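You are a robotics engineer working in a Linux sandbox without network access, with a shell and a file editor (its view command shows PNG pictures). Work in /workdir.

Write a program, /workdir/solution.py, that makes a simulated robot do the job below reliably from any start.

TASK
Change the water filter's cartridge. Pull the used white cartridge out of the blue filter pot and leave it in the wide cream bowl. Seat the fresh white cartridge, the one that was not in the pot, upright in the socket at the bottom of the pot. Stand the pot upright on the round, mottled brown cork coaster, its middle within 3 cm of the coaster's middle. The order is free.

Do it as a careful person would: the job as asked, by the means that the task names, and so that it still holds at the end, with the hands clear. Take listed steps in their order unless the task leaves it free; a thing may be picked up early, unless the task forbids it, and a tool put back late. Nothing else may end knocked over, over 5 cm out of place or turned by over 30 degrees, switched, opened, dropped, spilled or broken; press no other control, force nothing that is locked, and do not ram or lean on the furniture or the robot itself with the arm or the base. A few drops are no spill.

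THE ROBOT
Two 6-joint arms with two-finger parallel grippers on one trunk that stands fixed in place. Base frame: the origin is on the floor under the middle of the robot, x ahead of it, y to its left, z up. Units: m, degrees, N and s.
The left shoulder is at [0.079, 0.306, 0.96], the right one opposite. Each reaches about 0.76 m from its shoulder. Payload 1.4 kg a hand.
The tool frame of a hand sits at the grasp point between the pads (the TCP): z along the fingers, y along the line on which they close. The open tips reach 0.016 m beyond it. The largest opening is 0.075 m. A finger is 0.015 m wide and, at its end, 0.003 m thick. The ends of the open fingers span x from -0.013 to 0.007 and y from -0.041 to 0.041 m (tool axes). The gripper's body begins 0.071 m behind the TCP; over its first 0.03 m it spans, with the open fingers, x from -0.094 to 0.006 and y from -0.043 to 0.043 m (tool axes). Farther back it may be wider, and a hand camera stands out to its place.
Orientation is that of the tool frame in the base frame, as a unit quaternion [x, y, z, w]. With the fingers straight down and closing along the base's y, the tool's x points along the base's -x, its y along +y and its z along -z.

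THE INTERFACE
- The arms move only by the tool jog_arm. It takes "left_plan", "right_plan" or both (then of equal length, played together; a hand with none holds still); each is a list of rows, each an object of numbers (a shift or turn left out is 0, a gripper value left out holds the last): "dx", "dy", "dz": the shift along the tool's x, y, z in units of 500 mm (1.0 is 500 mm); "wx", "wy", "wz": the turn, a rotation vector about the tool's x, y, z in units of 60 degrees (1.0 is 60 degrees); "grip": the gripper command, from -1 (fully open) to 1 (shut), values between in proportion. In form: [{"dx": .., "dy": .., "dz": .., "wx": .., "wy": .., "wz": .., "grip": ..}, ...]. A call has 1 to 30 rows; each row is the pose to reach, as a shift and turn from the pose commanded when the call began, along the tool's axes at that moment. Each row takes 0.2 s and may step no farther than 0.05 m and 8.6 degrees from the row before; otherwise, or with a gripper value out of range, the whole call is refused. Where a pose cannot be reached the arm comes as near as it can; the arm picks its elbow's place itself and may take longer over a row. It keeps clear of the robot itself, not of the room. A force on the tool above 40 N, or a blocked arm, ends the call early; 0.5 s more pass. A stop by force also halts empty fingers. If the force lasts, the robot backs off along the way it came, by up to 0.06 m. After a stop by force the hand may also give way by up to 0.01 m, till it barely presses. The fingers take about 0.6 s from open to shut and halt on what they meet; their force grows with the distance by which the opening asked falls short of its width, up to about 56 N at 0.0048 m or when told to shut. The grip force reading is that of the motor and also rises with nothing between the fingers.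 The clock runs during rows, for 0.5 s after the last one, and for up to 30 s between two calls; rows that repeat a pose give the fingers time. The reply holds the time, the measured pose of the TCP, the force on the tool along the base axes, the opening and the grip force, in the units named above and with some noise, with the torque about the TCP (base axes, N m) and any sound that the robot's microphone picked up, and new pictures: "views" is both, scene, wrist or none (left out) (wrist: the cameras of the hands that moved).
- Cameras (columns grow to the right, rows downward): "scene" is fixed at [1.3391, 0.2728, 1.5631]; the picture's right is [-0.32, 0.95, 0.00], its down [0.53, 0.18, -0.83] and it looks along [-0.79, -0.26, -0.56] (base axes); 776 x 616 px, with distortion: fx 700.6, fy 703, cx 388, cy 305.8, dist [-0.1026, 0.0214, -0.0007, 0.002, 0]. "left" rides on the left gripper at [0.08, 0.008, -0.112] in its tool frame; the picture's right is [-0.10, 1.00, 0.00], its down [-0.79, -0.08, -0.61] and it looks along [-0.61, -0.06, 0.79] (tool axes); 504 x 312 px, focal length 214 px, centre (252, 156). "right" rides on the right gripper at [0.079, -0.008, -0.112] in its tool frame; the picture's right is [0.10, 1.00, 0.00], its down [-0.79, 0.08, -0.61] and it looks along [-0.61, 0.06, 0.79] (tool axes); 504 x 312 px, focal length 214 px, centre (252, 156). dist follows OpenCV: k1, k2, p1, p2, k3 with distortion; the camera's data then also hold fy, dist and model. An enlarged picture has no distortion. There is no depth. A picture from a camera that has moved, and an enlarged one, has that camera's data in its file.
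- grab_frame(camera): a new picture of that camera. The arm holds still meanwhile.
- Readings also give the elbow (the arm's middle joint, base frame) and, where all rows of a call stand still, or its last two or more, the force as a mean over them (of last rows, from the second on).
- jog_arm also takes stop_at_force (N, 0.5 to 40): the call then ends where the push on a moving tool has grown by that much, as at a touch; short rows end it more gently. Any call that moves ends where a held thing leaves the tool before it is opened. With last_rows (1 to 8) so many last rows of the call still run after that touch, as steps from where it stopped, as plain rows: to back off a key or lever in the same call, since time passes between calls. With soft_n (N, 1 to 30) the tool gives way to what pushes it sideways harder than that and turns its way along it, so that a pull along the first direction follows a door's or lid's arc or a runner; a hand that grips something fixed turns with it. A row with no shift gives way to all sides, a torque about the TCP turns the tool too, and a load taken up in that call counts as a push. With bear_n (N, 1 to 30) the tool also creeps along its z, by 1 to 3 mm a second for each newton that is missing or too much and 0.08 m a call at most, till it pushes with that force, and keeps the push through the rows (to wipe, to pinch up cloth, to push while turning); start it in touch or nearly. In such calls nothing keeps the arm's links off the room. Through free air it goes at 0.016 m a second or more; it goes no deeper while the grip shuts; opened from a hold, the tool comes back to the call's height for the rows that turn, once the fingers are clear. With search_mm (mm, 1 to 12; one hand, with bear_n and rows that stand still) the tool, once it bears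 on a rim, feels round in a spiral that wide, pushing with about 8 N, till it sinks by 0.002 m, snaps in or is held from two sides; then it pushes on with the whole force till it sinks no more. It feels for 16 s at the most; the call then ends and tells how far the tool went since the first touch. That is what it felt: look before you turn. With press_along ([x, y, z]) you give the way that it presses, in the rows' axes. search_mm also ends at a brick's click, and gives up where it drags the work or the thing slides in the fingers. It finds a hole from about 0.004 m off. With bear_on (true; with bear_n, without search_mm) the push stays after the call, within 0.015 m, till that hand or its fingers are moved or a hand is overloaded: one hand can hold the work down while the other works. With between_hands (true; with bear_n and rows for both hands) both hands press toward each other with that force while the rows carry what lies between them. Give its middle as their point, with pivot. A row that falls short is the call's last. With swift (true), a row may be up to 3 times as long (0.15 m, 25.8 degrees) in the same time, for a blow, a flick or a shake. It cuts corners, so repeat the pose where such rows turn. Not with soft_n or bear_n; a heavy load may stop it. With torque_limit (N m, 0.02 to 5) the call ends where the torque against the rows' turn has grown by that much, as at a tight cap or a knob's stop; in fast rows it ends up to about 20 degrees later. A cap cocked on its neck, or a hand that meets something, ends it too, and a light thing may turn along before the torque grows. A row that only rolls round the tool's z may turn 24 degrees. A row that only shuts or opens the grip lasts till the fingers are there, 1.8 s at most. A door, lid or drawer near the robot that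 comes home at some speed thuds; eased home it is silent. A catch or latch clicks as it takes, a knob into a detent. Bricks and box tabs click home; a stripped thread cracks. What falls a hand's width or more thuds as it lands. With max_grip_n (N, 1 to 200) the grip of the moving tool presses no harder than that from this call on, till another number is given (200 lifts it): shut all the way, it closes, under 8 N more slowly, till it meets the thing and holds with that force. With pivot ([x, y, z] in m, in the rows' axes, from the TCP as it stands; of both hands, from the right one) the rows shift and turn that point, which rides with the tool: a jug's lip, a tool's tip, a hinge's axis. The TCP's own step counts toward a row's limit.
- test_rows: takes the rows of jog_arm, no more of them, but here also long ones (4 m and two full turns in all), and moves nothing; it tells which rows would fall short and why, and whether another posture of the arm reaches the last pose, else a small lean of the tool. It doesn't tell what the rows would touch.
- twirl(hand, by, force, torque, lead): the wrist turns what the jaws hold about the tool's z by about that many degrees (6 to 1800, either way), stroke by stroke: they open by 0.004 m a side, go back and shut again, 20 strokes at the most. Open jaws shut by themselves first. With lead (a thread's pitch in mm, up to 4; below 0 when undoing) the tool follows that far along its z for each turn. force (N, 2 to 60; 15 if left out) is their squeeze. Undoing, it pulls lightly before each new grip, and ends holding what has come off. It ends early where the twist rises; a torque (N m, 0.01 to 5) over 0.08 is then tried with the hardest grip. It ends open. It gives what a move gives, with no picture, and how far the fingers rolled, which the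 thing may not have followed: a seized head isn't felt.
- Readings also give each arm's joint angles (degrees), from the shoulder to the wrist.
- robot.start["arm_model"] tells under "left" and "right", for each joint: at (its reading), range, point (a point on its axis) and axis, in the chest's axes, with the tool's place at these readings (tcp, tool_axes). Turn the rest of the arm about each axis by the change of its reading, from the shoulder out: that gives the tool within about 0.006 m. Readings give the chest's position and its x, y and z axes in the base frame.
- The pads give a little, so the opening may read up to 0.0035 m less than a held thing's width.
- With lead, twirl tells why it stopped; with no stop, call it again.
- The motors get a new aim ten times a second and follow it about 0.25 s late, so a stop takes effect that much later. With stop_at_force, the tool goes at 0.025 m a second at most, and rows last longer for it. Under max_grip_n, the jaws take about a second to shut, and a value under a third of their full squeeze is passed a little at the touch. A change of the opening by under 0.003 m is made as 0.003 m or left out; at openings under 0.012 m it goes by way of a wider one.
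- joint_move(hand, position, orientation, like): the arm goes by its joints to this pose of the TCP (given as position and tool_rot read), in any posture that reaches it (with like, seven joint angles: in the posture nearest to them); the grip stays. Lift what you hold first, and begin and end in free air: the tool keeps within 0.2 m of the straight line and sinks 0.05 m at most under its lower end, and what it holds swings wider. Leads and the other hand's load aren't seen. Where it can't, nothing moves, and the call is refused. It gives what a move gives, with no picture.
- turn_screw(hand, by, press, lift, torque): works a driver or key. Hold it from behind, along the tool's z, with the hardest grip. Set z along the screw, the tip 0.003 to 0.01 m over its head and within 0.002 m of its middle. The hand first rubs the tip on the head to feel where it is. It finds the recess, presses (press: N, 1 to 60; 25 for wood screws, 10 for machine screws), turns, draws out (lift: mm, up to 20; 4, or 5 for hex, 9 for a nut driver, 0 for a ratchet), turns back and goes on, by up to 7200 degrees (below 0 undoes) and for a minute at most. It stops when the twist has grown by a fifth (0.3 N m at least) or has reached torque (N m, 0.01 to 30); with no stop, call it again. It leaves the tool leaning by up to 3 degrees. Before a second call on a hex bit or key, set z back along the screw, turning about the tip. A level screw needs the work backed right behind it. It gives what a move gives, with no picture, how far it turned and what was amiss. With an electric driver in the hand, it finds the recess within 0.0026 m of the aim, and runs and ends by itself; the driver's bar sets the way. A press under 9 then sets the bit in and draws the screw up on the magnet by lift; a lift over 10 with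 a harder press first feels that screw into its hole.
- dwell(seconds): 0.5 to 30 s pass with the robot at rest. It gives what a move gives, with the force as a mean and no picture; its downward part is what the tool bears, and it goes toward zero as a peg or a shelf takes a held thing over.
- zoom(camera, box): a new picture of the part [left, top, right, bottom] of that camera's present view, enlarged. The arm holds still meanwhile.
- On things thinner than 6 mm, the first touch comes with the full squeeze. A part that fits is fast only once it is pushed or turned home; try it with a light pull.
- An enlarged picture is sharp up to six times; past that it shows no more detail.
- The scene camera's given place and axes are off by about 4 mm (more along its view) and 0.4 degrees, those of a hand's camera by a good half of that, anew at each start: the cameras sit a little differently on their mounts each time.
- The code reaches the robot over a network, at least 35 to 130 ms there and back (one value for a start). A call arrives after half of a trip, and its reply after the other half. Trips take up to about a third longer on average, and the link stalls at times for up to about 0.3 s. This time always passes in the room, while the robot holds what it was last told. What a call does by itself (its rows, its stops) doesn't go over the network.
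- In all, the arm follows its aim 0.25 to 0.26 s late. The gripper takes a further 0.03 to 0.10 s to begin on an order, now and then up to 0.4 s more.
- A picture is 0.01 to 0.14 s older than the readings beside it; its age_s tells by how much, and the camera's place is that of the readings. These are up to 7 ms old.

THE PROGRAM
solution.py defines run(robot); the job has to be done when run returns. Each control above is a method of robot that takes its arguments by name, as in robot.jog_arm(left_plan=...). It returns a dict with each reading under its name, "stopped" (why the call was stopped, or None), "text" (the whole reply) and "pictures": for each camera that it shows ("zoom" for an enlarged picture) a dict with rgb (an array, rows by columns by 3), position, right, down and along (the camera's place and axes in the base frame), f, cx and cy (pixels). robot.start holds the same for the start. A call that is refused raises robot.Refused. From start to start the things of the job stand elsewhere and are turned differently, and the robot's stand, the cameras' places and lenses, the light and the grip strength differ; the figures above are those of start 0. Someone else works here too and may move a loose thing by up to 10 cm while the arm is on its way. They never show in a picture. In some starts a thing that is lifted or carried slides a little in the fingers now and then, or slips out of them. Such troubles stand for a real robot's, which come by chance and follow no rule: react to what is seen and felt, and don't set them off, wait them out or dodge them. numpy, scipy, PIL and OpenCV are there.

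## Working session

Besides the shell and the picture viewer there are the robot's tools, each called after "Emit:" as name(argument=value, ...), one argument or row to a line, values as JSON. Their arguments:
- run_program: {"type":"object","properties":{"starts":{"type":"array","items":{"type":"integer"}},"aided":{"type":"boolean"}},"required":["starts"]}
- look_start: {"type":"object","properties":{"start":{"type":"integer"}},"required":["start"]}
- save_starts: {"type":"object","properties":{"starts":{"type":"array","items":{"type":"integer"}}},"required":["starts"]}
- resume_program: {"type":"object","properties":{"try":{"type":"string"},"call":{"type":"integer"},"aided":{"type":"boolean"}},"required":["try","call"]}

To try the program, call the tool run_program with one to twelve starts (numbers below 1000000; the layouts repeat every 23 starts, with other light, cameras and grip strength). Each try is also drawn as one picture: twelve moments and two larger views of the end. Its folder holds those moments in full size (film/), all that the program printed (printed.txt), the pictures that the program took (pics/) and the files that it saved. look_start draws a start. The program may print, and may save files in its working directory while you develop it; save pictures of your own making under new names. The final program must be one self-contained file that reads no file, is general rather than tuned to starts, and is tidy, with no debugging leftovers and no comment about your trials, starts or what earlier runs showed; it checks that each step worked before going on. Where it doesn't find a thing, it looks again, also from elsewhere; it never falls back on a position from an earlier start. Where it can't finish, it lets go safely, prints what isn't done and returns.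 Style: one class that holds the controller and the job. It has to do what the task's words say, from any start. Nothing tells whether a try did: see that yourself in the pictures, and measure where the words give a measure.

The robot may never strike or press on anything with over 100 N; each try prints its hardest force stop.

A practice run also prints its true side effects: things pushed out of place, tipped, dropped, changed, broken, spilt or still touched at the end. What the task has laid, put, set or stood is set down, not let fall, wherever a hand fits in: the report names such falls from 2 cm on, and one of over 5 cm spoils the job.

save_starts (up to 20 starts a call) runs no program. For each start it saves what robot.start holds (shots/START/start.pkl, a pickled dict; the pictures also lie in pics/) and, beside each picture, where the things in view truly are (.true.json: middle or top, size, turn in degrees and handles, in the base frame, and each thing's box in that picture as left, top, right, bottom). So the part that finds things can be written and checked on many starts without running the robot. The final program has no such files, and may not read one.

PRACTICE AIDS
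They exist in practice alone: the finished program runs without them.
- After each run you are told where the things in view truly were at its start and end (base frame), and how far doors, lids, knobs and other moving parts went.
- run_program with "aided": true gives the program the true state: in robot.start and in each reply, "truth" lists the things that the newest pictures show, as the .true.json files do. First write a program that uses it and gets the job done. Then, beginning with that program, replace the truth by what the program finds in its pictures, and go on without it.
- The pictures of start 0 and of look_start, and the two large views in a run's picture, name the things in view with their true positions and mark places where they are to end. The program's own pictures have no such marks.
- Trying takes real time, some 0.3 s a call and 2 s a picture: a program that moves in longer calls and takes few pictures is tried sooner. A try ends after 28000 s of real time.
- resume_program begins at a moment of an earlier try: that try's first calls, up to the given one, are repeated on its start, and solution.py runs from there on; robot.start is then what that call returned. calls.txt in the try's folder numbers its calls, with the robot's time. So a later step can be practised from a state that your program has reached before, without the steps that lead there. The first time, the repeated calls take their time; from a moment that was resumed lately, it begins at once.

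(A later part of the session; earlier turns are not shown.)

```bash
cd /workdir && ls && wc -l src/*.py && cat build.sh && cat src/a_head.py src/b_vision.py
```

```text
__pycache__
base_exp.py
build.sh
debug.py
dev.py
ev.sh
kin.py
lg.sh
mkexp.py
mont.py
pics
prof.py
runs
shots
solution.py
src
start0
t1.py
t10.py
t11.py
t12.py
t13.py
t14.py
t15.py
t16.py
t17.py
t18.py
t19.py
t2.py
t20.py
t21.py
t3.py
t4.py
t5.py
t6.py
t7.py
t8.py
t9.py
tmp
   58 src/a_head.py
  274 src/b_vision.py
  262 src/c_arm.py
   84 src/d_search.py
  273 src/e_control.py
  269 src/ee_look.py
  183 src/f_plan.py
  273 src/g_job.py
 1676 total
#!/bin/bash
# build.sh [final]
cd /workdir
if [ "$1" = final ]; then cat src/*.py > solution.py; else
{ cat src/*.py; echo; echo "_LOGGED = '''survey park travel sight sight_load sight_content align_scene locate approach choose_grip pick lower release put lift relay move_pot discard_used seat_fresh plan_relay recover scan scan_pot carry insert has_moved let_go'''.split()"; cat debug.py; [ -n "$1" ] && cat "$1"; } > solution.py; fi
python3 -m py_compile solution.py && wc -l solution.py
"""Change the water filter's cartridge and stand the pot on the cork coaster.

All things are solids of revolution. They are found by fitting their outlines to the pictures:
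roughly with the scene camera, then with the camera of the hand that is about to touch them.
Lengths are in metres; angles are in degrees unless they are joint angles (radians).
"""
import itertools
from collections import Counter
from functools import partial
from types import SimpleNamespace as Record

import cv2
import numpy as np
from scipy.spatial.transform import Rotation

UP = np.array([0.0, 0.0, 1.0])
HANDS = ("left", "right")
COUNTER_Z = 0.914
WORK_AREA = ((0.2, 1.1), (-0.8, 0.7))      # the ranges of x and y in which things are sought

# A shape has an outer and an inner profile (heights, radii) and the edges that it shows.
# A ring is (radius, height, arc seen from above, arc seen from below, cue), a side is
# (radius, height, radius, height, cue); the cue tells how the picture changes across that edge, going outward.
POT = Record(
    radius=0.070, height=0.124,
    outer=([0.0, 0.012, 0.020, 0.124], [0.058, 0.0658, 0.0655, 0.0696]),
    inner=([0.018, 0.019, 0.124], [0.0, 0.061, 0.0657]),
    rings=[(0.0693, 0.1235, "far", "near", "less blue"), (0.0657, 0.124, "all", "none", "lighter"),
           (0.0658, 0.0115, "near", "near", "less blue")],
    sides=[(0.0659, 0.030, 0.0695, 0.120, "less blue")])
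CARTRIDGE = Record(
    radius=0.026, height=0.088,
    outer=([0.0, 0.060, 0.0601, 0.072, 0.077, 0.088], [0.020, 0.026, 0.006, 0.006, 0.009, 0.008]),
    inner=None,
    rings=[(0.0243, 0.060, "all", "none", "lighter"), (0.026, 0.060, "none", "near", "any"),
           (0.020, 0.0, "near", "all", "any"), (0.008, 0.088, "far", "near", "any")],
    sides=[(0.020, 0.0, 0.026, 0.060, "any"), (0.009, 0.077, 0.008, 0.088, "any")])
BOWL = Record(
    radius=0.158, height=0.067,
    outer=([0.0, 0.015, 0.035, 0.055, 0.067], [0.075, 0.110, 0.140, 0.154, 0.156]),
    inner=([0.006, 0.0061, 0.018, 0.035, 0.050, 0.067], [0.0, 0.075, 0.105, 0.130, 0.143, 0.151]),
    rings=[(0.157, 0.0665, "far", "near", "any"), (0.158, 0.063, "near", "none", "less warm")], sides=[])
COASTER = Record(
    radius=0.048, height=0.006, outer=([0.0, 0.006], [0.048, 0.048]), inner=None,
    rings=[(0.048, 0.006, "far", "none", "less warm"), (0.048, 0.0, "near", "none", "less warm")], sides=[])

SOCKET_FLOOR, SOCKET_TOP = 0.020, 0.036    # above the pot's foot
SHOULDER, KNOB = 0.060, 0.082              # above a cartridge's foot: the top of its body, and its knob
LYING = 84.3                               # the lean of a cartridge that lies on its tapered side
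FULL_OPENING, GRIP_OPENING = 0.075, 0.040
HOLDS = [(KNOB, GRIP_OPENING), (0.038, FULL_OPENING)]    # the heights at which a cartridge is taken, with the openings
NARROW_HOLDS = [(0.077, 0.030), (0.045, 0.064)]          # the same for one that has toppled in the pot
STANDOFF = 0.04                            # how far back along the fingers a hand stops before it closes in
CARRY, OVER_POT = 0.028, 0.145             # how high a foot is carried, and lifted to pass the pot's rim
AWKWARD, UNFIT = 10.0, 100.0               # the costs of a plan that is a last resort, and of one that cannot be
SHAPES = {"pot": POT, "bowl": BOWL, "coaster": COASTER, "used": CARTRIDGE, "fresh": CARTRIDGE}
TITLES = {"pot": "the pot", "bowl": "the bowl", "coaster": "the coaster",
          "used": "the used cartridge", "fresh": "the fresh cartridge"}


# ---------------------------------------------------------------- geometry

def unit(v):
    v = np.asarray(v, float)
    return v / np.maximum(np.linalg.norm(v, axis=-1, keepdims=True), 1e-12)


def turn(rotvec):
    return Rotation.from_rotvec(rotvec).as_matrix()


def rotvec(matrix):
    return Rotation.from_matrix(matrix).as_rotvec()


def nearest_rotation(matrix):
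    u, _, vt = np.linalg.svd(matrix)
    return u @ vt


def angle_between(a, b):
    return float(np.degrees(np.arccos(np.clip(unit(a) @ unit(b), -1, 1))))


def turn_onto(a, b):
    """The smallest rotation that takes direction a to direction b."""
    return turn(unit(np.cross(a, b)) * np.radians(angle_between(a, b)))


def heading(azimuth):
    angle = np.radians(azimuth)
    return np.stack([np.cos(angle), np.sin(angle), 0 * angle], -1)


def flat_distance(a, b):
    return float(np.linalg.norm((np.asarray(a) - b)[:2]))


def body(shape, foot, axis=UP):
    """A shape placed with the middle of its foot at a point and its axis along a direction."""
    return Record(shape=shape, foot=np.array(foot, float), axis=unit(axis))


def cylindrical(thing, points):
    """Distance from a thing's axis and height above its foot."""
    d = points - thing.foot
    height = d @ thing.axis
    return np.sqrt(np.maximum((d * d).sum(-1) - height ** 2, 0)), height


def inside(thing, points, shrink=0.0):
    radius, height = cylindrical(thing, points)
    shape = thing.shape
    solid = (height > shrink) & (height < shape.height - shrink)
    solid &= radius < np.interp(height, *shape.outer) - shrink
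    if shape.inner:
        solid &= radius > np.interp(height, *shape.inner) - (height < shape.inner[0][0])
    return solid


# ---------------------------------------------------------------- pictures

def make_view(picture):
    axes = nearest_rotation(np.array([picture["right"], picture["down"], picture["along"]], float))
    rgb = np.asarray(picture["rgb"], np.float32)
    return Record(rgb=rgb, eye=np.array(picture["position"], float), axes=axes,
                  focal=np.array([picture["f"], picture.get("fy", picture["f"])]),
                  centre=np.array([picture["cx"], picture["cy"]]) - 0.5,
                  dist=picture.get("dist"), size=np.array(rgb.shape[1::-1]), slopes={},
                  mask=np.zeros(rgb.shape[:2], np.float32))


def project(view, points):
    """Pixels of points; those behind or far beside the camera land outside the picture."""
    d = (np.asarray(points) - view.eye) @ view.axes.T
    x, y = (d[..., k] / np.maximum(d[..., 2], 1e-4) for k in (0, 1))
    if view.dist is not None:
        k1, k2, p1, p2, k3 = view.dist
        rr = np.minimum(x * x + y * y, 1.2)
        gain = 1 + rr * (k1 + rr * (k2 + rr * k3))
        x, y = (x * gain + 2 * p1 * x * y + p2 * (rr + 2 * x * x),
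                y * gain + 2 * p2 * x * y + p1 * (rr + 2 * y * y))
    return np.stack([x, y], -1) * view.focal + view.centre


def pixels_per_metre(view, point):
    return view.focal[0] / max((point - view.eye) @ view.axes[2], 0.02)


def in_picture(view, pixels, margin=2):
    return ((pixels > margin) & (pixels < view.size - 1 - margin)).all(-1)


def sample(image, pixels):
    """Bilinear samples of an image, zero outside it."""
    flat = np.clip(pixels, -9, 9999).reshape(-1, 2).astype(np.float32)
    grid = np.pad(flat, ((0, 512 - len(flat) % 512), (0, 0))).reshape(-1, 512, 2)
    values = cv2.remap(image, grid, None, cv2.INTER_LINEAR)
    return values.reshape(-1, *image.shape[2:])[:len(flat)].reshape(pixels.shape[:-1] + image.shape[2:])


def tones(view, blur):
    """Lightness, blueness and greenness on log scales, so that a colour cast only shifts them."""
    r, g, b = np.moveaxis(np.log(cv2.GaussianBlur(view.rgb, (0, 0), blur) + 14), -1, 0)
    return np.dstack([(r + g + b) / 3, b - r, g - (r + b) / 2])


def edge_strength(view, blur, pixels, normals, cues):
    """How plainly (0 to 1) the expected edge shows at pixels[i, ...] across normals[i]."""
    if blur not in view.slopes:
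        image = tones(view, blur)
        gain = 2.5 * np.hypot(blur, 1.0) / 8
        view.slopes[blur] = [cv2.Sobel(image, -1, dx, 1 - dx, scale=gain) for dx in (1, 0)]
    gx, gy = (sample(g, pixels) for g in view.slopes[blur])
    nx, ny = (normals[:, k].reshape((-1,) + (1,) * (gx.ndim - 1)) for k in (0, 1))
    across, along = gx * nx + gy * ny, gy * nx - gx * ny
    strength = np.zeros(pixels.shape[:-1], np.float32)
    for cue in set(cues):
        pick = cues == cue
        if cue == "any":
            step, skew = (np.linalg.norm(g[pick], axis=-1) for g in (across, along))
        else:
            channel, sign = {"lighter": (0, 1), "darker": (0, -1), "less blue": (1, -1), "less warm": (1, 1)}[cue]
            step, skew = np.maximum(sign * across[pick][..., channel], 0), along[pick][..., channel]
        strength[pick] = step / (step + 0.12) * step ** 2 / (step ** 2 + 2 * skew ** 2 + 1e-6)
    return strength


def outline(view, thing, others=(), count=48, whole=False):
    """Points on a thing's edges, their outward normals in the picture and their cues.

    Those that cannot be seen are left out; with whole, only those that the thing itself hides.
    """
    axis, shape = thing.axis, thing.shape
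    distance, eye_height = cylindrical(thing, view.eye)
    front = unit(view.eye - thing.foot - eye_height * axis)
    side = np.cross(axis, front)
    points, tangents, inward, cues = [], [], [], []
    for radius, height, from_above, from_below, cue in shape.rings:
        n = max(16, int(count * np.sqrt(radius / shape.radius)))
        angles = (np.arange(n) + 0.5) * 2 * np.pi / n
        nearness = np.cos(angles) - radius / max(distance, radius)
        arc = from_above if eye_height > height + 0.06 * distance else from_below
        angles = angles[(arc == "all") | (arc == np.where(nearness > 0, "near", "far"))]
        out = np.outer(np.cos(angles), front) + np.outer(np.sin(angles), side)
        points.append(thing.foot + height * axis + radius * out)
        tangents.append(np.cross(axis, out))
        inward.append(-out)
        cues += [cue] * len(angles)
    for r0, h0, r1, h1, cue in shape.sides:
        cosine = (r0 + (r1 - r0) / (h1 - h0) * (eye_height - h0)) / max(distance, 1e-6)
        if abs(cosine) > 0.9:
            continue
        share = np.linspace(0.1, 0.9, max(3, int(count / 4 * (h1 - h0) / shape.height)))
        for sign in (-1, 1):
            out = cosine * front + sign * np.sqrt(1 - cosine ** 2) * side
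            run = (h1 - h0) * axis + (r1 - r0) * out
            points.append(thing.foot + h0 * axis + r0 * out + np.outer(share, run))
            tangents.append(np.tile(unit(run), (len(share), 1)))
            inward.append(np.tile(-out, (len(share), 1)))
            cues += [cue] * len(share)
    points, tangents, inward = (np.vstack(a) for a in (points, tangents, inward))
    pixels = project(view, points)
    normals = unit(project(view, points + 1e-4 * tangents) - pixels)[:, ::-1] * [1, -1]
    normals *= -np.sign(((project(view, points + 1e-4 * inward) - pixels) * normals).sum(-1))[:, None]
    seen = in_sight(view.eye, points, [thing]) if whole else visible(view, points, [thing, *others])
    return points[seen], normals[seen], np.array(cues)[seen]


def in_sight(eye, points, things):
    """Which points the things do not hide from an eye."""
    reach = np.minimum(np.linalg.norm(eye - points, axis=-1), 0.3)
    rays = points[:, None] + (unit(eye - points) * reach[:, None])[:, None] * np.linspace(0.01, 1, 120)[:, None]
    seen = np.ones(len(points), bool)
    for thing in things:
        seen &= ~inside(thing, rays, 0.0007).any(1)
    return seen


def visible(view, points, things):
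    """Which points lie in the picture and are hidden neither by the things nor by the view's mask."""
    pixels = project(view, points)
    return in_picture(view, pixels) & (sample(view.mask, pixels) < 0.5) & in_sight(view.eye, points, things)


def middle(thing):
    return thing.foot + thing.axis * thing.shape.height / 2


def shares(view, thing, points):
    """The share that each point has in the length of a thing's outline in the picture."""
    pixels, near = project(view, points), 0.2 * thing.shape.radius * pixels_per_metre(view, middle(thing))
    weights = 1 / (np.linalg.norm(pixels[:, None] - pixels, axis=-1) < near).sum(1)
    return weights / weights.sum()


def slide_to_edges(view, thing, others, span):
    """Shift a thing across and along the line of sight, up to span, to where its outline fits best."""
    scale = pixels_per_metre(view, middle(thing))
    step = max(1.5, span * scale / 16)
    ticks = np.arange(-16, 17) * step
    ticks = ticks[np.abs(ticks) <= span * scale + 1]
    shifts = np.stack(np.meshgrid(ticks, ticks), -1).reshape(-1, 2)
    sight = middle(thing) - view.eye
    best = (-1.0, thing)
    for depth in (0.0, -0.4 * span, 0.4 * span):
        trial = body(thing.shape, thing.foot + depth * unit(sight), thing.axis)
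        points, normals, cues = outline(view, trial, others)
        if len(points) < 8:
            continue
        pixels = project(view, points)[:, None] + shifts
        scores = shares(view, trial, points) @ edge_strength(view, round(0.7 * step, 0), pixels, normals, cues)
        scores *= 1 - 0.1 * (shifts ** 2).sum(1) / (span * scale) ** 2
        k = np.argmax(scores)
        if scores[k] > best[0]:
            best = (scores[k], body(thing.shape, trial.foot + shifts[k] / scale @ view.axes[:2], thing.axis))
    return best[1]


def fit(view, guess, others, span, shift_spread, lean_spread, start=None):
    """Fit a thing's pose to the edges of a picture, near a guess that is trusted as the spreads say.

    The result also tells the share of its outline that the picture bears out (support)
    and the number of outline points in view (count).
    """
    thing = start or (slide_to_edges(view, guess, others, span) if span else guess)
    scale = pixels_per_metre(view, middle(thing))
    prior = 1 / np.r_[shift_spread, [np.radians(lean_spread)] * 3] ** 2
    fine = max(0.35, 0.0002 * scale)
    support, count = 0.0, 0
    for width in (0.006, 0.004, 0.003, 0.002, 0.0015, 0.0015):
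        width = max(2.5, width * scale * max(1.0, thing.shape.radius / 0.06))
        points, normals, cues = outline(view, thing, others, 96)
        count = len(points)
        if count < 12:
            support = 0.0
            break
        pixels = project(view, points)
        offsets = np.linspace(-width, width, 41)
        strength = edge_strength(view, max(0.7, round(width / 6)),
                                 pixels[:, None] + offsets[:, None] * normals[:, None], normals, cues)
        peak = np.argmax(strength * (1 - 0.3 * (offsets / width) ** 2), axis=1)
        top = strength[np.arange(count), peak]
        crest = np.maximum(strength - 0.85 * top[:, None], 0) * (np.abs(np.arange(41) - peak[:, None]) < 9) + 1e-9
        found = (crest * offsets).sum(1) / crest.sum(1)
        weight = np.clip((top - 0.08) / 0.3, 0, 1)
        shifting = np.stack([((project(view, points + 1e-4 * e) - pixels) * normals).sum(1) / 1e-4
                             for e in np.eye(3)], 1)
        slope = np.hstack([shifting, np.cross(points - middle(thing), shifting)])
        so_far = np.r_[middle(thing) - middle(guess), np.cross(guess.axis, thing.axis)]
        change = np.zeros(6)
        for tolerance in (width, width / 2, width / 4, width / 4):
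            w = weight / (1 + ((found - slope @ change) / tolerance) ** 2) ** 2 / (4 * fine) ** 2
            change = np.linalg.solve(slope.T @ (slope * w[:, None]) + np.diag(prior),
                                     slope.T @ (w * found) - prior * so_far)
        axis = turn(change[3:]) @ thing.axis
        thing = body(thing.shape, middle(thing) + change[:3] - axis * thing.shape.height / 2, axis)
        support = float(shares(view, thing, points) @ ((top > 0.15) & (np.abs(found - slope @ change) < width / 2.5)))
    return Record(**vars(body(thing.shape, thing.foot, thing.axis)), support=support, count=count)


def fit_hard(view, guess, others, span, shift_spread, lean_spread):
    """Fit a thing, and while its outline is not well borne out, start anew from poses round the best one so far."""
    best = fit(view, guess, others, span, shift_spread, lean_spread)
    for step in (0.16, 0.08):
        centre, axis = middle(best), best.axis
        starts = [(centre + sign * 0.1 * step * unit(centre - view.eye), axis) for sign in (-1, 1)]
        starts += [(centre, turn(sign * step * pivot) @ axis) for sign in (-1, 1) for pivot in view.axes[:2]]
        for centre, axis in starts if best.support < 0.9 and best.count > 20 else ():
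            start = body(guess.shape, centre - axis * guess.shape.height / 2, axis)
            best = max(best, fit(view, guess, others, 0.0, shift_spread, lean_spread, start), key=lambda s: s.support)
    return best
```

```bash
cd /workdir && cat src/c_arm.py src/d_search.py src/e_control.py
```

```text
# ---------------------------------------------------------------- arms

def make_arm(model, chest, camera, tool_position, tool_axes):
    """Link lengths, joint limits and the camera's housing of one arm.

    Its joint angles are: azimuth, rise of the upper arm, bend of the elbow, bend of the wrist,
    sideways swing of the hand and roll.
    """
    base, shoulder, _, elbow, wrist, swing, roll = np.array(model["point"]) + chest
    axes = nearest_rotation(np.array(model["tool_axes"]).T)
    tcp = np.array(model["tcp"]) + chest
    hinge = roll + axes[:, 2] * ((swing - roll) @ axes[:, 2])
    corners = np.array(list(itertools.product((-0.011, 0.011), (-0.011, 0.011), (-0.024, -0.002))))
    arm = Record(base=np.r_[base[:2], shoulder[2]], offset=flat_distance(shoulder, base),
                 upper=np.linalg.norm(elbow - shoulder), fore=np.linalg.norm(wrist - elbow),
                 link=np.linalg.norm(hinge - wrist), hinge=axes.T @ (hinge - tcp),
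                 camera=(camera.eye + corners @ camera.axes - tool_position) @ tool_axes)
    joints, _ = solve_joints(arm, tcp, axes)
    travel = np.radians(np.delete(np.array(model["range"]) - np.array(model["at"])[:, None], 2, axis=0))
    out = heading(np.degrees(joints[0]))
    senses = np.sign([model["axis"][0][2], -1, 1, 1, np.dot(model["axis"][5], out), model["axis"][6] @ axes[:, 2]])
    arm.limits = np.sort(joints[:, None] + senses[:, None] * travel, axis=1)
    return arm


def solve_joints(arm, position, axes):
    """Joint angles for tool poses, and how much farther the arm could stretch."""
    hinge = position + axes @ arm.hinge - arm.base
    azimuth = np.arctan2(hinge[..., 1], hinge[..., 0])
    out = heading(np.degrees(azimuth))
    x, z = axes[..., 0], axes[..., 2]
    pitch = np.arctan2(z[..., 2], (z * out).sum(-1))
    swing = np.arcsin(np.clip((z * np.cross(UP, out)).sum(-1), -1, 1))
    far = (hinge * out).sum(-1) - arm.offset - arm.link * np.cos(pitch)
    high = hinge[..., 2] - arm.link * np.sin(pitch)
    stretch = np.hypot(far, high)
    bend = np.arccos(np.clip((stretch ** 2 - arm.upper ** 2 - arm.fore ** 2) / (2 * arm.upper * arm.fore), -1, 0.995))
    rise = np.arctan2(high, far) + np.arctan2(arm.fore * np.sin(bend), arm.upper + arm.fore * np.cos(bend))
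    level_x = np.sin(pitch)[..., None] * out - np.cos(pitch)[..., None] * UP
    roll = np.arctan2((x * np.cross(z, level_x)).sum(-1), (x * level_x).sum(-1))
    return np.stack([azimuth, rise, bend, rise - bend - pitch, swing, roll], -1), arm.upper + arm.fore - stretch


def solve_pose(arm, joints):
    """The tool's position and axes for joint angles, and the shoulder, elbow, wrist and hinge."""
    azimuth, rise, bend, wrist, swing, roll = (joints[..., k, None] for k in range(6))
    out = heading(np.degrees(azimuth[..., 0]))
    pitch = rise - bend - wrist
    points = [arm.base + arm.offset * out]
    for length, angle in ((arm.upper, rise), (arm.fore, rise - bend), (arm.link, pitch)):
        points.append(points[-1] + length * (np.cos(angle) * out + np.sin(angle) * UP))
    z = np.cos(swing) * (np.cos(pitch) * out + np.sin(pitch) * UP) + np.sin(swing) * np.cross(UP, out)
    level_x = np.sin(pitch) * out - np.cos(pitch) * UP
    x = np.cos(roll) * level_x + np.sin(roll) * np.cross(z, level_x)
    axes = np.stack([x, np.cross(z, x), z], -1)
    return points[-1] - axes @ arm.hinge, axes, np.stack(points, -2)


def within_reach(arm, position, axes):
    """The nearest tool poses that the arm can take."""
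    return solve_pose(arm, np.clip(solve_joints(arm, position, axes)[0], *(arm.limits + [0.01, -0.01]).T))[:2]


def azimuth_of(arm, point):
    d = np.asarray(point) - arm.base
    return np.degrees(np.arctan2(d[..., 1], d[..., 0]))


def tool_axes(azimuth, tilt, roll=0.0):
    """Tool axes with the fingers tilted from straight down toward an azimuth, then rolled."""
    angles = np.stack(np.broadcast_arrays(azimuth, 180.0 - np.asarray(tilt), roll), -1)
    return Rotation.from_euler("ZYZ", angles, degrees=True).as_matrix()


def stance(azimuth, lean=0.0, spin=0.0):
    """A thing's forward, left and up axes: facing an azimuth, its foot swung forward by lean, then spun."""
    angles = np.stack(np.broadcast_arrays(azimuth, -np.asarray(lean), spin), -1)
    return Rotation.from_euler("ZYZ", angles, degrees=True).as_matrix()


def upright(thing):
    return thing.axis[2] > 0.9


def plumb(thing):
    return thing.axis[2] > 0.998


def foot_azimuth(thing):
    """The direction in which the foot of a leaning or lying thing points."""
    return np.degrees(np.arctan2(-thing.axis[1], -thing.axis[0]))


def lying(centre, azimuth, level=COUNTER_Z):
    """A cartridge that lies on a level surface with its middle over a point."""
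    axis = stance(azimuth, LYING)[:, 2]
    foot = centre[:2] - axis[:2] * CARTRIDGE.height / 2
    return body(CARTRIDGE, [*foot, level + CARTRIDGE.outer[1][0]], axis)


def leaning(centre, azimuth, lean):
    """A cartridge with its middle at a point."""
    axis = stance(azimuth, lean)[:, 2]
    return body(CARTRIDGE, centre - axis * CARTRIDGE.height / 2, axis)


def rested(seen, like):
    """A measured thing, put right so that it stands, leans or lies as another does, on the same surface."""
    if upright(like):
        return body(like.shape, [*seen.foot[:2], like.foot[2]], UP if plumb(like) else like.axis)
    return lying(middle(seen), foot_azimuth(seen), like.foot[2] - CARTRIDGE.outer[1][0])


def moved(thing, position, axes):
    """A thing given in a tool's frame, in the base frame."""
    return body(thing.shape, position + axes @ thing.foot, axes @ thing.axis)


def in_tool_frame(thing, position, axes):
    return body(thing.shape, (thing.foot - position) @ axes, thing.axis @ axes)


def as_gripped(thing, position, axes):
    """A thing in the tool's frame once the pads have shut; they square a cartridge up with themselves."""
    load = in_tool_frame(thing, position, axes)
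    if thing.shape is CARTRIDGE:
        height, axis = -load.foot @ load.axis, unit(load.axis * [1, 0, 1])
        load = body(CARTRIDGE, (load.foot + height * load.axis) * [1, 0, 1] - height * axis, axis)
    return load


def opening_for(load):
    """How wide the fingers open to let go of a load."""
    return FULL_OPENING if -load.foot @ load.axis < SHOULDER else GRIP_OPENING


def tool_for(load, foot, frame):
    """Tool poses that put a load's foot at a point, in a stance; the pads close along its left axis."""
    left = unit([0, 1, 0] - load.axis[1] * load.axis)
    axes = frame @ np.array([np.cross(left, load.axis), left, load.axis])
    return foot - axes @ load.foot, axes


def backed(pose, distance):
    """Tool poses drawn back along the fingers."""
    return pose[0] - distance * pose[1][..., 2], pose[1]


def grid(*values):
    """All combinations of the values, as one flat array for each argument."""
    return [a.ravel() for a in np.meshgrid(*values, indexing="ij")]


def tightness(room, ample):
    """A cost that grows from zero as room falls short of ample, and is UNFIT when there is none."""
    return np.clip(1 - room / ample, 0, 1) ** 2 + UNFIT * (room <= 0)


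def straight(start, end):
    """Tool poses, close together, along a straight line."""
    shift, twist = end[0] - start[0], rotvec(end[1] @ start[1].T)
    count = int(max(np.linalg.norm(shift) / 0.008, np.linalg.norm(twist) / 0.03)) + 2
    share = np.linspace(0, 1, count)[:, None]
    return start[0] + share * shift, turn(share * twist) @ start[1]


def joined(paths):
    return tuple(np.concatenate(part) for part in zip(*paths))


def paced(arm, path, step):
    """Poses along a path, one for each row: at most step apart, closer at both ends and where the elbow turns fast."""
    positions, axes = path
    twists = rotvec(axes[1:] @ np.swapaxes(axes[:-1], 1, 2))
    rows = np.max([np.linalg.norm(np.diff(positions, axis=0), axis=1) / step,
                   np.linalg.norm(twists, axis=1) / min(0.11, 4 * step),
                   np.abs(np.diff(solve_joints(arm, *path)[0][:, 2])) / (8 * step)], axis=0)
    done = np.r_[0, np.cumsum(rows + 1e-9)]
    count = int(np.ceil(done[-1])) + 2 * (done[-1] > 2)
    speed = np.minimum(1, np.minimum(np.arange(1, count + 1), np.arange(count, 0, -1)) / 3)
    index = np.interp(np.cumsum(speed) / speed.sum() * done[-1], done, np.arange(len(done)))
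    k = np.minimum(index.astype(int), len(twists) - 1)
    share = (index - k)[:, None]
    return positions[k] + share * (positions[k + 1] - positions[k]), turn(share * twists[k]) @ axes[k]


def hand_balls(arm, opening):
    """Balls (x, y, z, radius in the tool frame) that cover the hand; the first four are the fingers' ends."""
    half = opening / 2
    balls = [(x, sign * (half + y), z, radius) for x, y, z, radius in
             ((-0.002, 0.002, 0.008, 0.008), (-0.006, 0.005, -0.010, 0.011), (-0.009, 0.009, -0.030, 0.014),
              (-0.010, 0.014, -0.055, 0.016), (-0.040, 0.012, -0.055, 0.016)) for sign in (-1, 1)]
    balls += [(x, y, -0.087, 0.019) for x in (-0.013, -0.045, -0.078) for y in (-0.028, 0.0, 0.028)]
    balls += [(arm.hinge[0], 0.0, z, 0.033) for z in (-0.12, -0.15)]
    housing = arm.camera.mean(0)
    balls += [(*(housing + share * (np.array([-0.02, 0.0, -0.135]) - housing)), 0.007) for share in (0.25, 0.5, 0.75)]
    return np.array(balls + [(*corner, 0.001) for corner in arm.camera])


def fingers(arm, opening):
    """Centres and radii of the hand's balls that its own camera can see."""
    balls = hand_balls(arm, opening)[:19]
    return balls[:, :3], balls[:, 3]


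def arm_balls(arm, position, axes, opening):
    """Centres and radii of balls that cover the hand and the links at tool poses."""
    balls = hand_balls(arm, opening)
    chain = solve_pose(arm, solve_joints(arm, position, axes)[0])[2]
    links = [chain[..., k, :] * (1 - share) + chain[..., k + 1, :] * share + (k == 1) * 0.015 * UP
             for k, n in enumerate((6, 7, 2)) for share in np.arange(1, n + 1) / n]
    centres = np.concatenate([position[..., None, :] + balls[:, :3] @ np.swapaxes(axes, -1, -2),
                              np.stack(links, -2)], -2)
    return centres, np.r_[balls[:, 3], np.full(len(links), 0.038)]


def gap(thing, points, hollow=False):
    """Distance of points from a thing, below zero inside it. A pot counts as filled unless hollow."""
    radius, height = cylindrical(thing, points)
    shape = thing.shape
    if shape is BOWL:
        depth = height - np.interp(radius, shape.inner[1][1:], shape.inner[0][1:])
        near_rim = np.hypot(radius - 0.154, height - 0.063) - 0.005
        return np.where(radius < 0.154, np.minimum(0.8 * depth, near_rim),
                        np.where(height < 0.063, radius - shape.radius, near_rim))
    beside, above = radius - shape.radius, np.abs(height - shape.height / 2) - shape.height / 2
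    if hollow and shape is POT:
        beside = np.maximum(beside, np.interp(height, *shape.inner) - radius)
    return np.where(np.maximum(beside, above) > 0, np.hypot(np.maximum(beside, 0), np.maximum(above, 0)),
                    np.maximum(beside, above))


def surface_points(thing):
    """Points round a thing at each height of its profile."""
    first = unit(np.cross(thing.axis, [0.3, 0.9, 0.1]))
    angles = np.linspace(0, 2 * np.pi, 12, endpoint=False)
    ring = np.outer(np.cos(angles), first) + np.outer(np.sin(angles), np.cross(thing.axis, first))
    return np.vstack([thing.foot + height * thing.axis + radius * ring for height, radius in zip(*thing.shape.outer)])


def mask_balls(view, centres, radii):
    """Mark the parts of a view that balls hide."""
    for centre, radius in zip(centres, radii):
        if (centre - view.eye) @ view.axes[2] > 0.05:
            pixel = tuple(int(c) for c in np.clip(project(view, centre), -9999, 9999))
            cv2.circle(view.mask, pixel, int(radius * pixels_per_metre(view, centre)) + 1, 1.0, -1)


def masked(view, things, window=None):
    """A view in which the pot and cartridges among things, and all outside a window of points, count as hidden."""
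    def cover(points):
        corners = np.clip(project(view, points), -9999, 9999).astype(np.int32)
        return cv2.fillConvexPoly(np.zeros_like(view.mask), cv2.convexHull(corners), 1.0)

    parts = [view.mask] if window is None else [view.mask, 1 - cover(window)]
    for thing in things:
        if thing.shape in (POT, CARTRIDGE):
            points = surface_points(thing)
            parts.append(cover(points + 0.007 * unit(points - middle(thing))))
    return Record(**{**vars(view), "mask": np.max(parts, axis=0)})


# ---------------------------------------------------------------- searching a whole picture

def circle(radius, height, count=12):
    return radius * heading(np.arange(count) * 360 / count) + height * UP


def against_counter(view, things):
    """A view's tones less those of the counter, which are taken from round things that stand on it."""
    image = tones(view, 1.0)
    points = np.vstack([thing.foot * [1, 1, 0] + circle(thing.shape.radius + 0.04, COUNTER_Z, 60) for thing in things])
    points = points[visible(view, points, things)]
    return image - np.median(sample(image, project(view, points)) if len(points) else image.reshape(-1, 3), axis=0)


def white_knob(image, view, shape, feet, axis):
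    """Whether something white shows where the knob of a cartridge at each foot would be."""
    pixels = project(view, feet + KNOB * axis + circle(0.004, 0.0, 6)[:, None])
    light, blue, _ = np.moveaxis(sample(image, pixels), -1, 0)
    return ((sample(view.mask, pixels) < 0.5) & (light > -0.6) & (np.abs(blue) < 0.25)).all(0)


def colours_on_counter(image, view, shape, feet, axis):
    """How well (0 to 1) the colours at each foot suit a shape that rests on the counter."""
    def seen(offsets):
        pixels = project(view, feet + offsets[:, None])
        weight = in_picture(view, pixels) * (1 - sample(view.mask, pixels))
        return sample(image, pixels), weight / (weight.sum(0) + 0.5)

    def mean(offsets):
        values, weight = seen(offsets)
        return (values * weight[..., None]).sum(0).T

    if shape is BOWL:
        values, weight = seen(np.vstack([circle(0.12, 0.04, 16), circle(0.06, 0.02, 8)]))
        cream = (np.abs(values[..., 0]) < 0.6) & (values[..., 1] < 0.02) & (values[..., 1] > -0.45)
        return np.clip((weight * cream).sum(0) / 0.8, 0, 1)
    values, weight = seen(circle(shape.radius + 0.016 + 0.03 * (axis[2] < 0.9), 0.0, 16) * [1, 1, 0])
    bare = (weight * (np.abs(values[..., 1]) < 0.13) * (np.abs(values[..., 0]) < 0.55)).sum(0)
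    on_counter = np.clip(bare / 0.6, 0, 1)
    if shape is COASTER:
        _, blue, _ = mean(np.vstack([circle(0.042, 0.006, 16), circle(0.025, 0.006, 8)]))
        return on_counter * np.clip(-blue / 0.3, 0, 1)
    light, blue, _ = mean(np.outer([0.02, 0.03, 0.04], axis))
    white = np.clip(2 - np.abs(blue) / 0.15, 0, 1) * np.clip((light + 0.9) / 0.4, 0, 1)
    if axis[2] < 0.9:
        return on_counter * white
< truncated lines 311-350 >
...ong raises RuntimeError and is planned anew."""

    def __init__(self, robot):
        self.robot = robot
        self.reading = robot.start
        self.scene = make_view(robot.start["pictures"]["scene"])
        self.scene_shift = np.zeros(3)
        self.arms, self.lenses = {}, {}
        for hand in HANDS:
            position, axes = self.read_pose(hand)
            lens = make_view(robot.start["pictures"][hand])
            self.arms[hand] = make_arm(robot.start["arm_model"][hand], np.array(robot.start["chest position"]),
                                       lens, position, axes)
            lens.eye, lens.axes = (lens.eye - position) @ axes, lens.axes @ axes
            mask_balls(lens, *fingers(self.arms[hand], GRIP_OPENING))
            self.lenses[hand] = lens
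        self.aims = {hand: self.read_pose(hand) for hand in HANDS}
        # How far each hand truly hangs below its reading, and how it is turned about its outward and left axes.
        self.droop = {hand: Record(drop=0.005, twist=np.radians([0.0, 1.0, 0.0])) for hand in HANDS}
        self.things = {}      # where things were last seen or left
        self.astray = {}      # where things were before they went missing
        self.ground = []      # points of the counter that things have stood on
        self.held = None
        self.troubles = Counter()
        self.chance = np.random.default_rng(0)

    # ------------------------------------------------------------ what is known

    def read_pose(self, hand):
        return (np.array(self.reading[hand + "_position"]),
                Rotation.from_quat(self.reading[hand + "_tool_rot"]).as_matrix())

    def with_droop(self, hand, position, axes, sign=1):
        """The true pose for a read one; with sign -1 the reverse."""
        droop = self.droop[hand]
        twist = stance(azimuth_of(self.arms[hand], position)) @ droop.twist
        return position - sign * droop.drop * UP, turn(sign * twist) @ axes

    def pose(self, hand):
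        return self.with_droop(hand, *self.read_pose(hand))

    def width(self, hand):
        return self.reading[hand + "_width"]

    def load(self, hand):
        return self.held.load if self.held and self.held.hand == hand else None

    def carried(self):
        """The held thing in the base frame."""
        return moved(self.held.load, *self.pose(self.held.hand))

    def others(self, *names):
        """All things that lie about, but for the named ones."""
        names += (self.held.name,) if self.held else ()
        if "pot" in names:
            names += tuple(self.contents("pot"))
        return [thing for name, thing in self.things.items() if name not in names]

    def in_view(self, *names):
        """The things that could hide the named ones."""
        things = {**self.things, **({self.held.name: self.carried()} if self.held else {})}
        return [thing for name, thing in things.items() if name not in names]

    def last_pose(self, name):
        return self.things.get(name) or self.astray.get(name)

    def holds(self, vessel, thing):
        """Whether a thing is a cartridge in the pot or in the bowl, whichever is named."""
        pose = self.last_pose(vessel)
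        return (vessel in ("pot", "bowl") and pose is not None and thing.shape is CARTRIDGE
                and flat_distance(middle(thing), pose.foot) < 0.8 * pose.shape.radius)

    def contents(self, vessel):
        return [name for name, thing in self.things.items() if self.holds(vessel, thing)]

    def place(self, name, thing):
        """Note a thing's new pose; what is in it goes along."""
        for content in self.contents(name):
            before, inner = self.last_pose(name), self.things[content]
            tip = turn_onto(before.axis, thing.axis)
            self.things[content] = moved(inner, thing.foot - tip @ before.foot, tip)
        self.things[name] = body(thing.shape, thing.foot, thing.axis)
        self.astray.pop(name, None)

    def lose(self, name):
        if name in self.things:
            self.astray[name] = self.things.pop(name)

    def on_coaster(self):
        return ("pot" in self.things and "coaster" in self.things
                and flat_distance(self.things["pot"].foot, self.things["coaster"].foot) < 0.018)

    def seated(self, name):
        if "pot" not in self.things or name not in self.contents("pot"):
            return False
        pot, thing = self.things["pot"], self.things[name]
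        radius, height = cylindrical(pot, thing.foot)
        return radius < 0.01 and abs(height - SOCKET_FLOOR) < 0.008 and angle_between(thing.axis, pot.axis) < 9

    def toppled(self, name):
        return name in self.contents("pot") and not self.seated(name)

    def nearest_first(self, point):
        return sorted(HANDS, key=lambda hand: flat_distance(self.arms[hand].base, point))

    # ------------------------------------------------------------ what is possible

    def clearance(self, hand, pose, things, opening, load=None, hollow=False):
        """The least distance of an arm and its load from the counter and the things, for each pose."""
        points, radii = arm_balls(self.arms[hand], *pose, opening)
        if load is not None:
            extra = pose[0][..., None, :] + surface_points(load) @ np.swapaxes(pose[1], -1, -2)
            points, radii = np.concatenate([points, extra], -2), np.r_[radii, np.zeros(extra.shape[-2])]
        room = (points[..., 2] - radii).min(-1) - COUNTER_Z
        for thing in things:
            room = np.minimum(room, (gap(thing, points, hollow) - radii).min(-1))
        return room

    def reach_cost(self, hand, pose):
        arm = self.arms[hand]
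        joints, slack = solve_joints(arm, *self.with_droop(hand, *pose, -1))
        spare = np.minimum(joints - arm.limits[:, 0], arm.limits[:, 1] - joints).min(-1)
        return tightness(slack, 0.02) + tightness(spare, np.radians(7))

    def pose_cost(self, hand, poses, things, opening, load=None, hollow=False):
        """For each pose: zero if it is easy, more near the arm's limits or near things, UNFIT beyond."""
        cost = self.reach_cost(hand, poses)
        ok = cost < UNFIT
        if ok.any():
            room = self.clearance(hand, (poses[0][ok], poses[1][ok]), things, opening, load, hollow)
            cost[ok] += tightness(room, 0.015)
        return cost

    def hiding_cost(self, hand, pose, name):
        """A cost for the share of a thing that others hide from a hand's camera at a pose."""
        eye, points = pose[0] + pose[1] @ self.lenses[hand].eye, surface_points(self.things[name])[::5]
        return 4 * np.mean(~in_sight(eye, points, self.others(name, "coaster")))

    def variety(self, count):
        """Small costs by chance, so that what went wrong is not tried in just the same way again."""
        return 0.15 * min(sum(self.troubles.values()), 5) * self.chance.random(count)

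    # ------------------------------------------------------------ moving

    def send(self, hand, rows, aim):
        """Play rows that end at an aim; raises if they end early or the held thing is lost."""
        lead = self.aims[hand][0] - self.read_pose(hand)[0]
        self.reading = self.robot.jog_arm(**{hand + "_plan": rows})
        stopped, short = self.reading["stopped"], "out of reach" in self.reading["text"]
        position, axes = self.read_pose(hand)
        self.aims[hand] = (position, axes) if stopped else (position + lead, axes) if short else aim
        if self.load(hand) and self.width(hand) < 0.4 * self.held.width:
            name, thing, self.held = self.held.name, self.carried(), None
            self.place(name, body(thing.shape, [*thing.foot[:2], COUNTER_Z]))
            if thing.shape is CARTRIDGE:
                self.lose(name)
            raise RuntimeError(f"{TITLES[name]} slipped out of the fingers")
        if stopped or short:
            raise RuntimeError(stopped or f"the {hand} hand cannot reach that far")

    def follow(self, hand, path, step, relax=False):
        """Play a path from the present pose on.

        The soft joints trail their aim. That lead is kept, or with relax given up along the way.
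        A stretched arm sways, so it gets longer to settle.
        """
        arm = self.arms[hand]
        positions, axes = paced(arm, self.with_droop(hand, *path, -1), step)
        (position, frame), (aim, aim_axes) = self.read_pose(hand), self.aims[hand]
        relax = relax or np.linalg.norm(aim - position) > 0.06
        if relax and len(positions) < 4:
            positions, axes = (np.concatenate([part, [part[-1]] * 3]) for part in (positions, axes))
        share = np.linspace(1, 0 if relax else 1, len(positions) + 1)[1:, None]
        positions, axes = within_reach(arm, positions + share * (aim - position),
                                       turn(share * rotvec(aim_axes @ frame.T)) @ axes)
        rest = 6 if solve_joints(arm, positions[-1], axes[-1])[1] < 0.012 else 1
        for first in range(0, len(positions), 30 - rest):
            part, (aim, aim_axes) = slice(first, first + 30 - rest), self.aims[hand]
            values = np.hstack([(positions[part] - aim) @ aim_axes / 0.5,
                                np.degrees(rotvec(aim_axes.T @ axes[part])) / 60])
            rows = [dict(zip(("dx", "dy", "dz", "wx", "wy", "wz"), row)) for row in values.tolist()]
            self.send(hand, rows + rows[-1:] * rest, (positions[part][-1], axes[part][-1]))

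    def miss(self, hand, goal):
        """How far the grasp point, or the foot of a held cartridge, is from where a pose would have it."""
        (position, axes), load = self.pose(hand), self.load(hand)
        point = load.foot if load and load.shape is CARTRIDGE else np.zeros(3)
        return np.linalg.norm(position - goal[0] + (axes - goal[1]) @ point)

    def line(self, hand, goal, step=0.015, within=0.004, tries=4):
        """Go straight to a pose, and make up for what the soft joints leave short."""
        for _ in range(tries):
            if self.miss(hand, goal) < within:
                break
            self.follow(hand, straight(self.pose(hand), goal), step)

    def shift(self, hand, offset, step=0.012):
        position, axes = self.pose(hand)
        self.follow(hand, straight((position, axes), (position + offset, axes)), step)

    def routes(self, hand, start, goal, level):
        """Ways between two poses: straight, round the side, low, over the top and, unless level, by the joints."""
        arm = self.arms[hand]
        side = np.cross(UP, unit((goal[0] - start[0]) * [1, 1, 0]))
        half = tuple(part[len(part) // 2] for part in straight(start, goal))
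        low, high = sorted([start[0][2], goal[0][2]])
        vias = [[], *([(half[0] + offset * side, half[1])] for offset in (-0.12, -0.06, 0.06, 0.12))]
        vias += [[(np.r_[position[:2], height], axes) for position, axes in (start, goal)]
                 for height in (low, high, high + 0.04, high + 0.08, high + 0.14)]
        vias += [[(np.r_[half[0][:2], height], half[1])] for height in (low, high)]
        routes = [joined(map(straight, [start, *via], [*via, goal])) for via in vias]
        if not level:
            ends = [solve_joints(arm, *self.with_droop(hand, *pose, -1))[0] for pose in (start, goal)]
            vias = [[[], [q + [0, 0.2, 0, 0, 0, 0]], [q + [0, 0.45, 0, 0, 0, 0]],
                     [q + [0, 0.3, 0, 0, 0, 0], np.r_[q[0], 1.85, 1.4, 1.1, 0, 0]]] for q in ends]
            for out, back in itertools.product(*vias):
                stops = [ends[0], *out, *back[::-1], ends[1]]
                joints = np.vstack([np.linspace(a, b, int(np.abs(b - a).max() / 0.02) + 2)
                                    for a, b in zip(stops, stops[1:])])
                routes.append(self.with_droop(hand, *solve_pose(arm, joints)[:2]))
        return routes

    def travel(self, hand, goal, step=0.03):
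        """Go to a pose by the shortest way that keeps clear of things; loads are kept low and the pot level."""
        load = self.load(hand)
        level = load is not None and load.shape is POT
        things = self.others(*(["coaster"] if load is None or level else []))
        best = Record(cost=UNFIT / 10, route=None)
        for route in self.routes(hand, self.pose(hand), goal, level):
            reach = np.minimum(self.reach_cost(hand, route), 3)
            route = self.with_droop(hand, *within_reach(self.arms[hand], *self.with_droop(hand, *route, -1)))
            room = self.clearance(hand, route, things, self.width(hand), load)
            covered = np.r_[0, np.cumsum(np.linalg.norm(np.diff(route[0], axis=0), axis=1))]
            wanted = np.minimum(room[0] + 0.15 * covered, room[-1] + 0.15 * (covered[-1] - covered))
            cost = (covered[-1] + 40 * np.max(np.minimum(wanted, 0.024 if load else 0.03) - room)
                    + 0.2 * (reach.max() - max(reach[0], reach[-1])) + (2 * route[0][:, 2].mean() if load else 0)
                    + UNFIT * (room.min() < min(0.002, room[0] - 0.002, room[-1] - 0.002)))
            if cost < best.cost:
                best = Record(cost=cost, route=route)
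        if best.route is None:
            raise RuntimeError(f"there is no clear way for the {hand} hand")
        self.follow(hand, best.route, step, relax=load is None)
        self.line(hand, goal, within=0.008, tries=3)
        if self.miss(hand, goal) > 0.03:
            raise RuntimeError(f"the {hand} hand did not arrive")

    def set_opening(self, hand, opening):
        if abs(self.width(hand) - opening) > 0.004:
            self.send(hand, [{"grip": 1 - 2 * opening / FULL_OPENING}] * 3, self.aims[hand])

    def park(self, hand, elsewhere=False):
        """Fold an arm outward, where it hides the least from the scene camera."""
        height = self.pose(hand)[0][2] - COUNTER_Z
        if height < 0.06:
            self.shift(hand, (0.07 - height) * UP, 0.03)
        arm = self.arms[hand]
        azimuths = np.sign(arm.base[1]) * np.array([25.0, 50.0, 75.0, 100.0, 120.0])
        poses = arm.base * [1, 1, 0] + 0.27 * heading(azimuths) + 1.13 * UP, tool_axes(azimuths, 40.0)
        marks = [surface_points(thing) for thing in self.things.values()]
        x, y = grid(np.arange(0.35, 0.9, 0.05), np.arange(-0.5, 0.4, 0.05))
        marks.append(np.stack([x, y, 0 * x + COUNTER_Z], -1))
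        centres, radii = arm_balls(arm, *poses, self.width(hand))
        costs = np.abs(azimuths) / 2000 + self.pose_cost(hand, poses, self.others(), self.width(hand))
        for points in marks:
            beside = np.cross((centres - self.scene.eye)[:, :, None], unit(points - self.scene.eye))
            costs += (np.linalg.norm(beside, axis=-1) < radii[:, None] + 0.02).any(1).mean(-1)
        present = np.linalg.norm(poses[0] - self.pose(hand)[0], axis=1) < 0.03
        k = np.argmin(costs + (UNFIT if elsewhere else -0.05) * present)
        if not present[k]:
            self.travel(hand, (poses[0][k], poses[1][k]))
```

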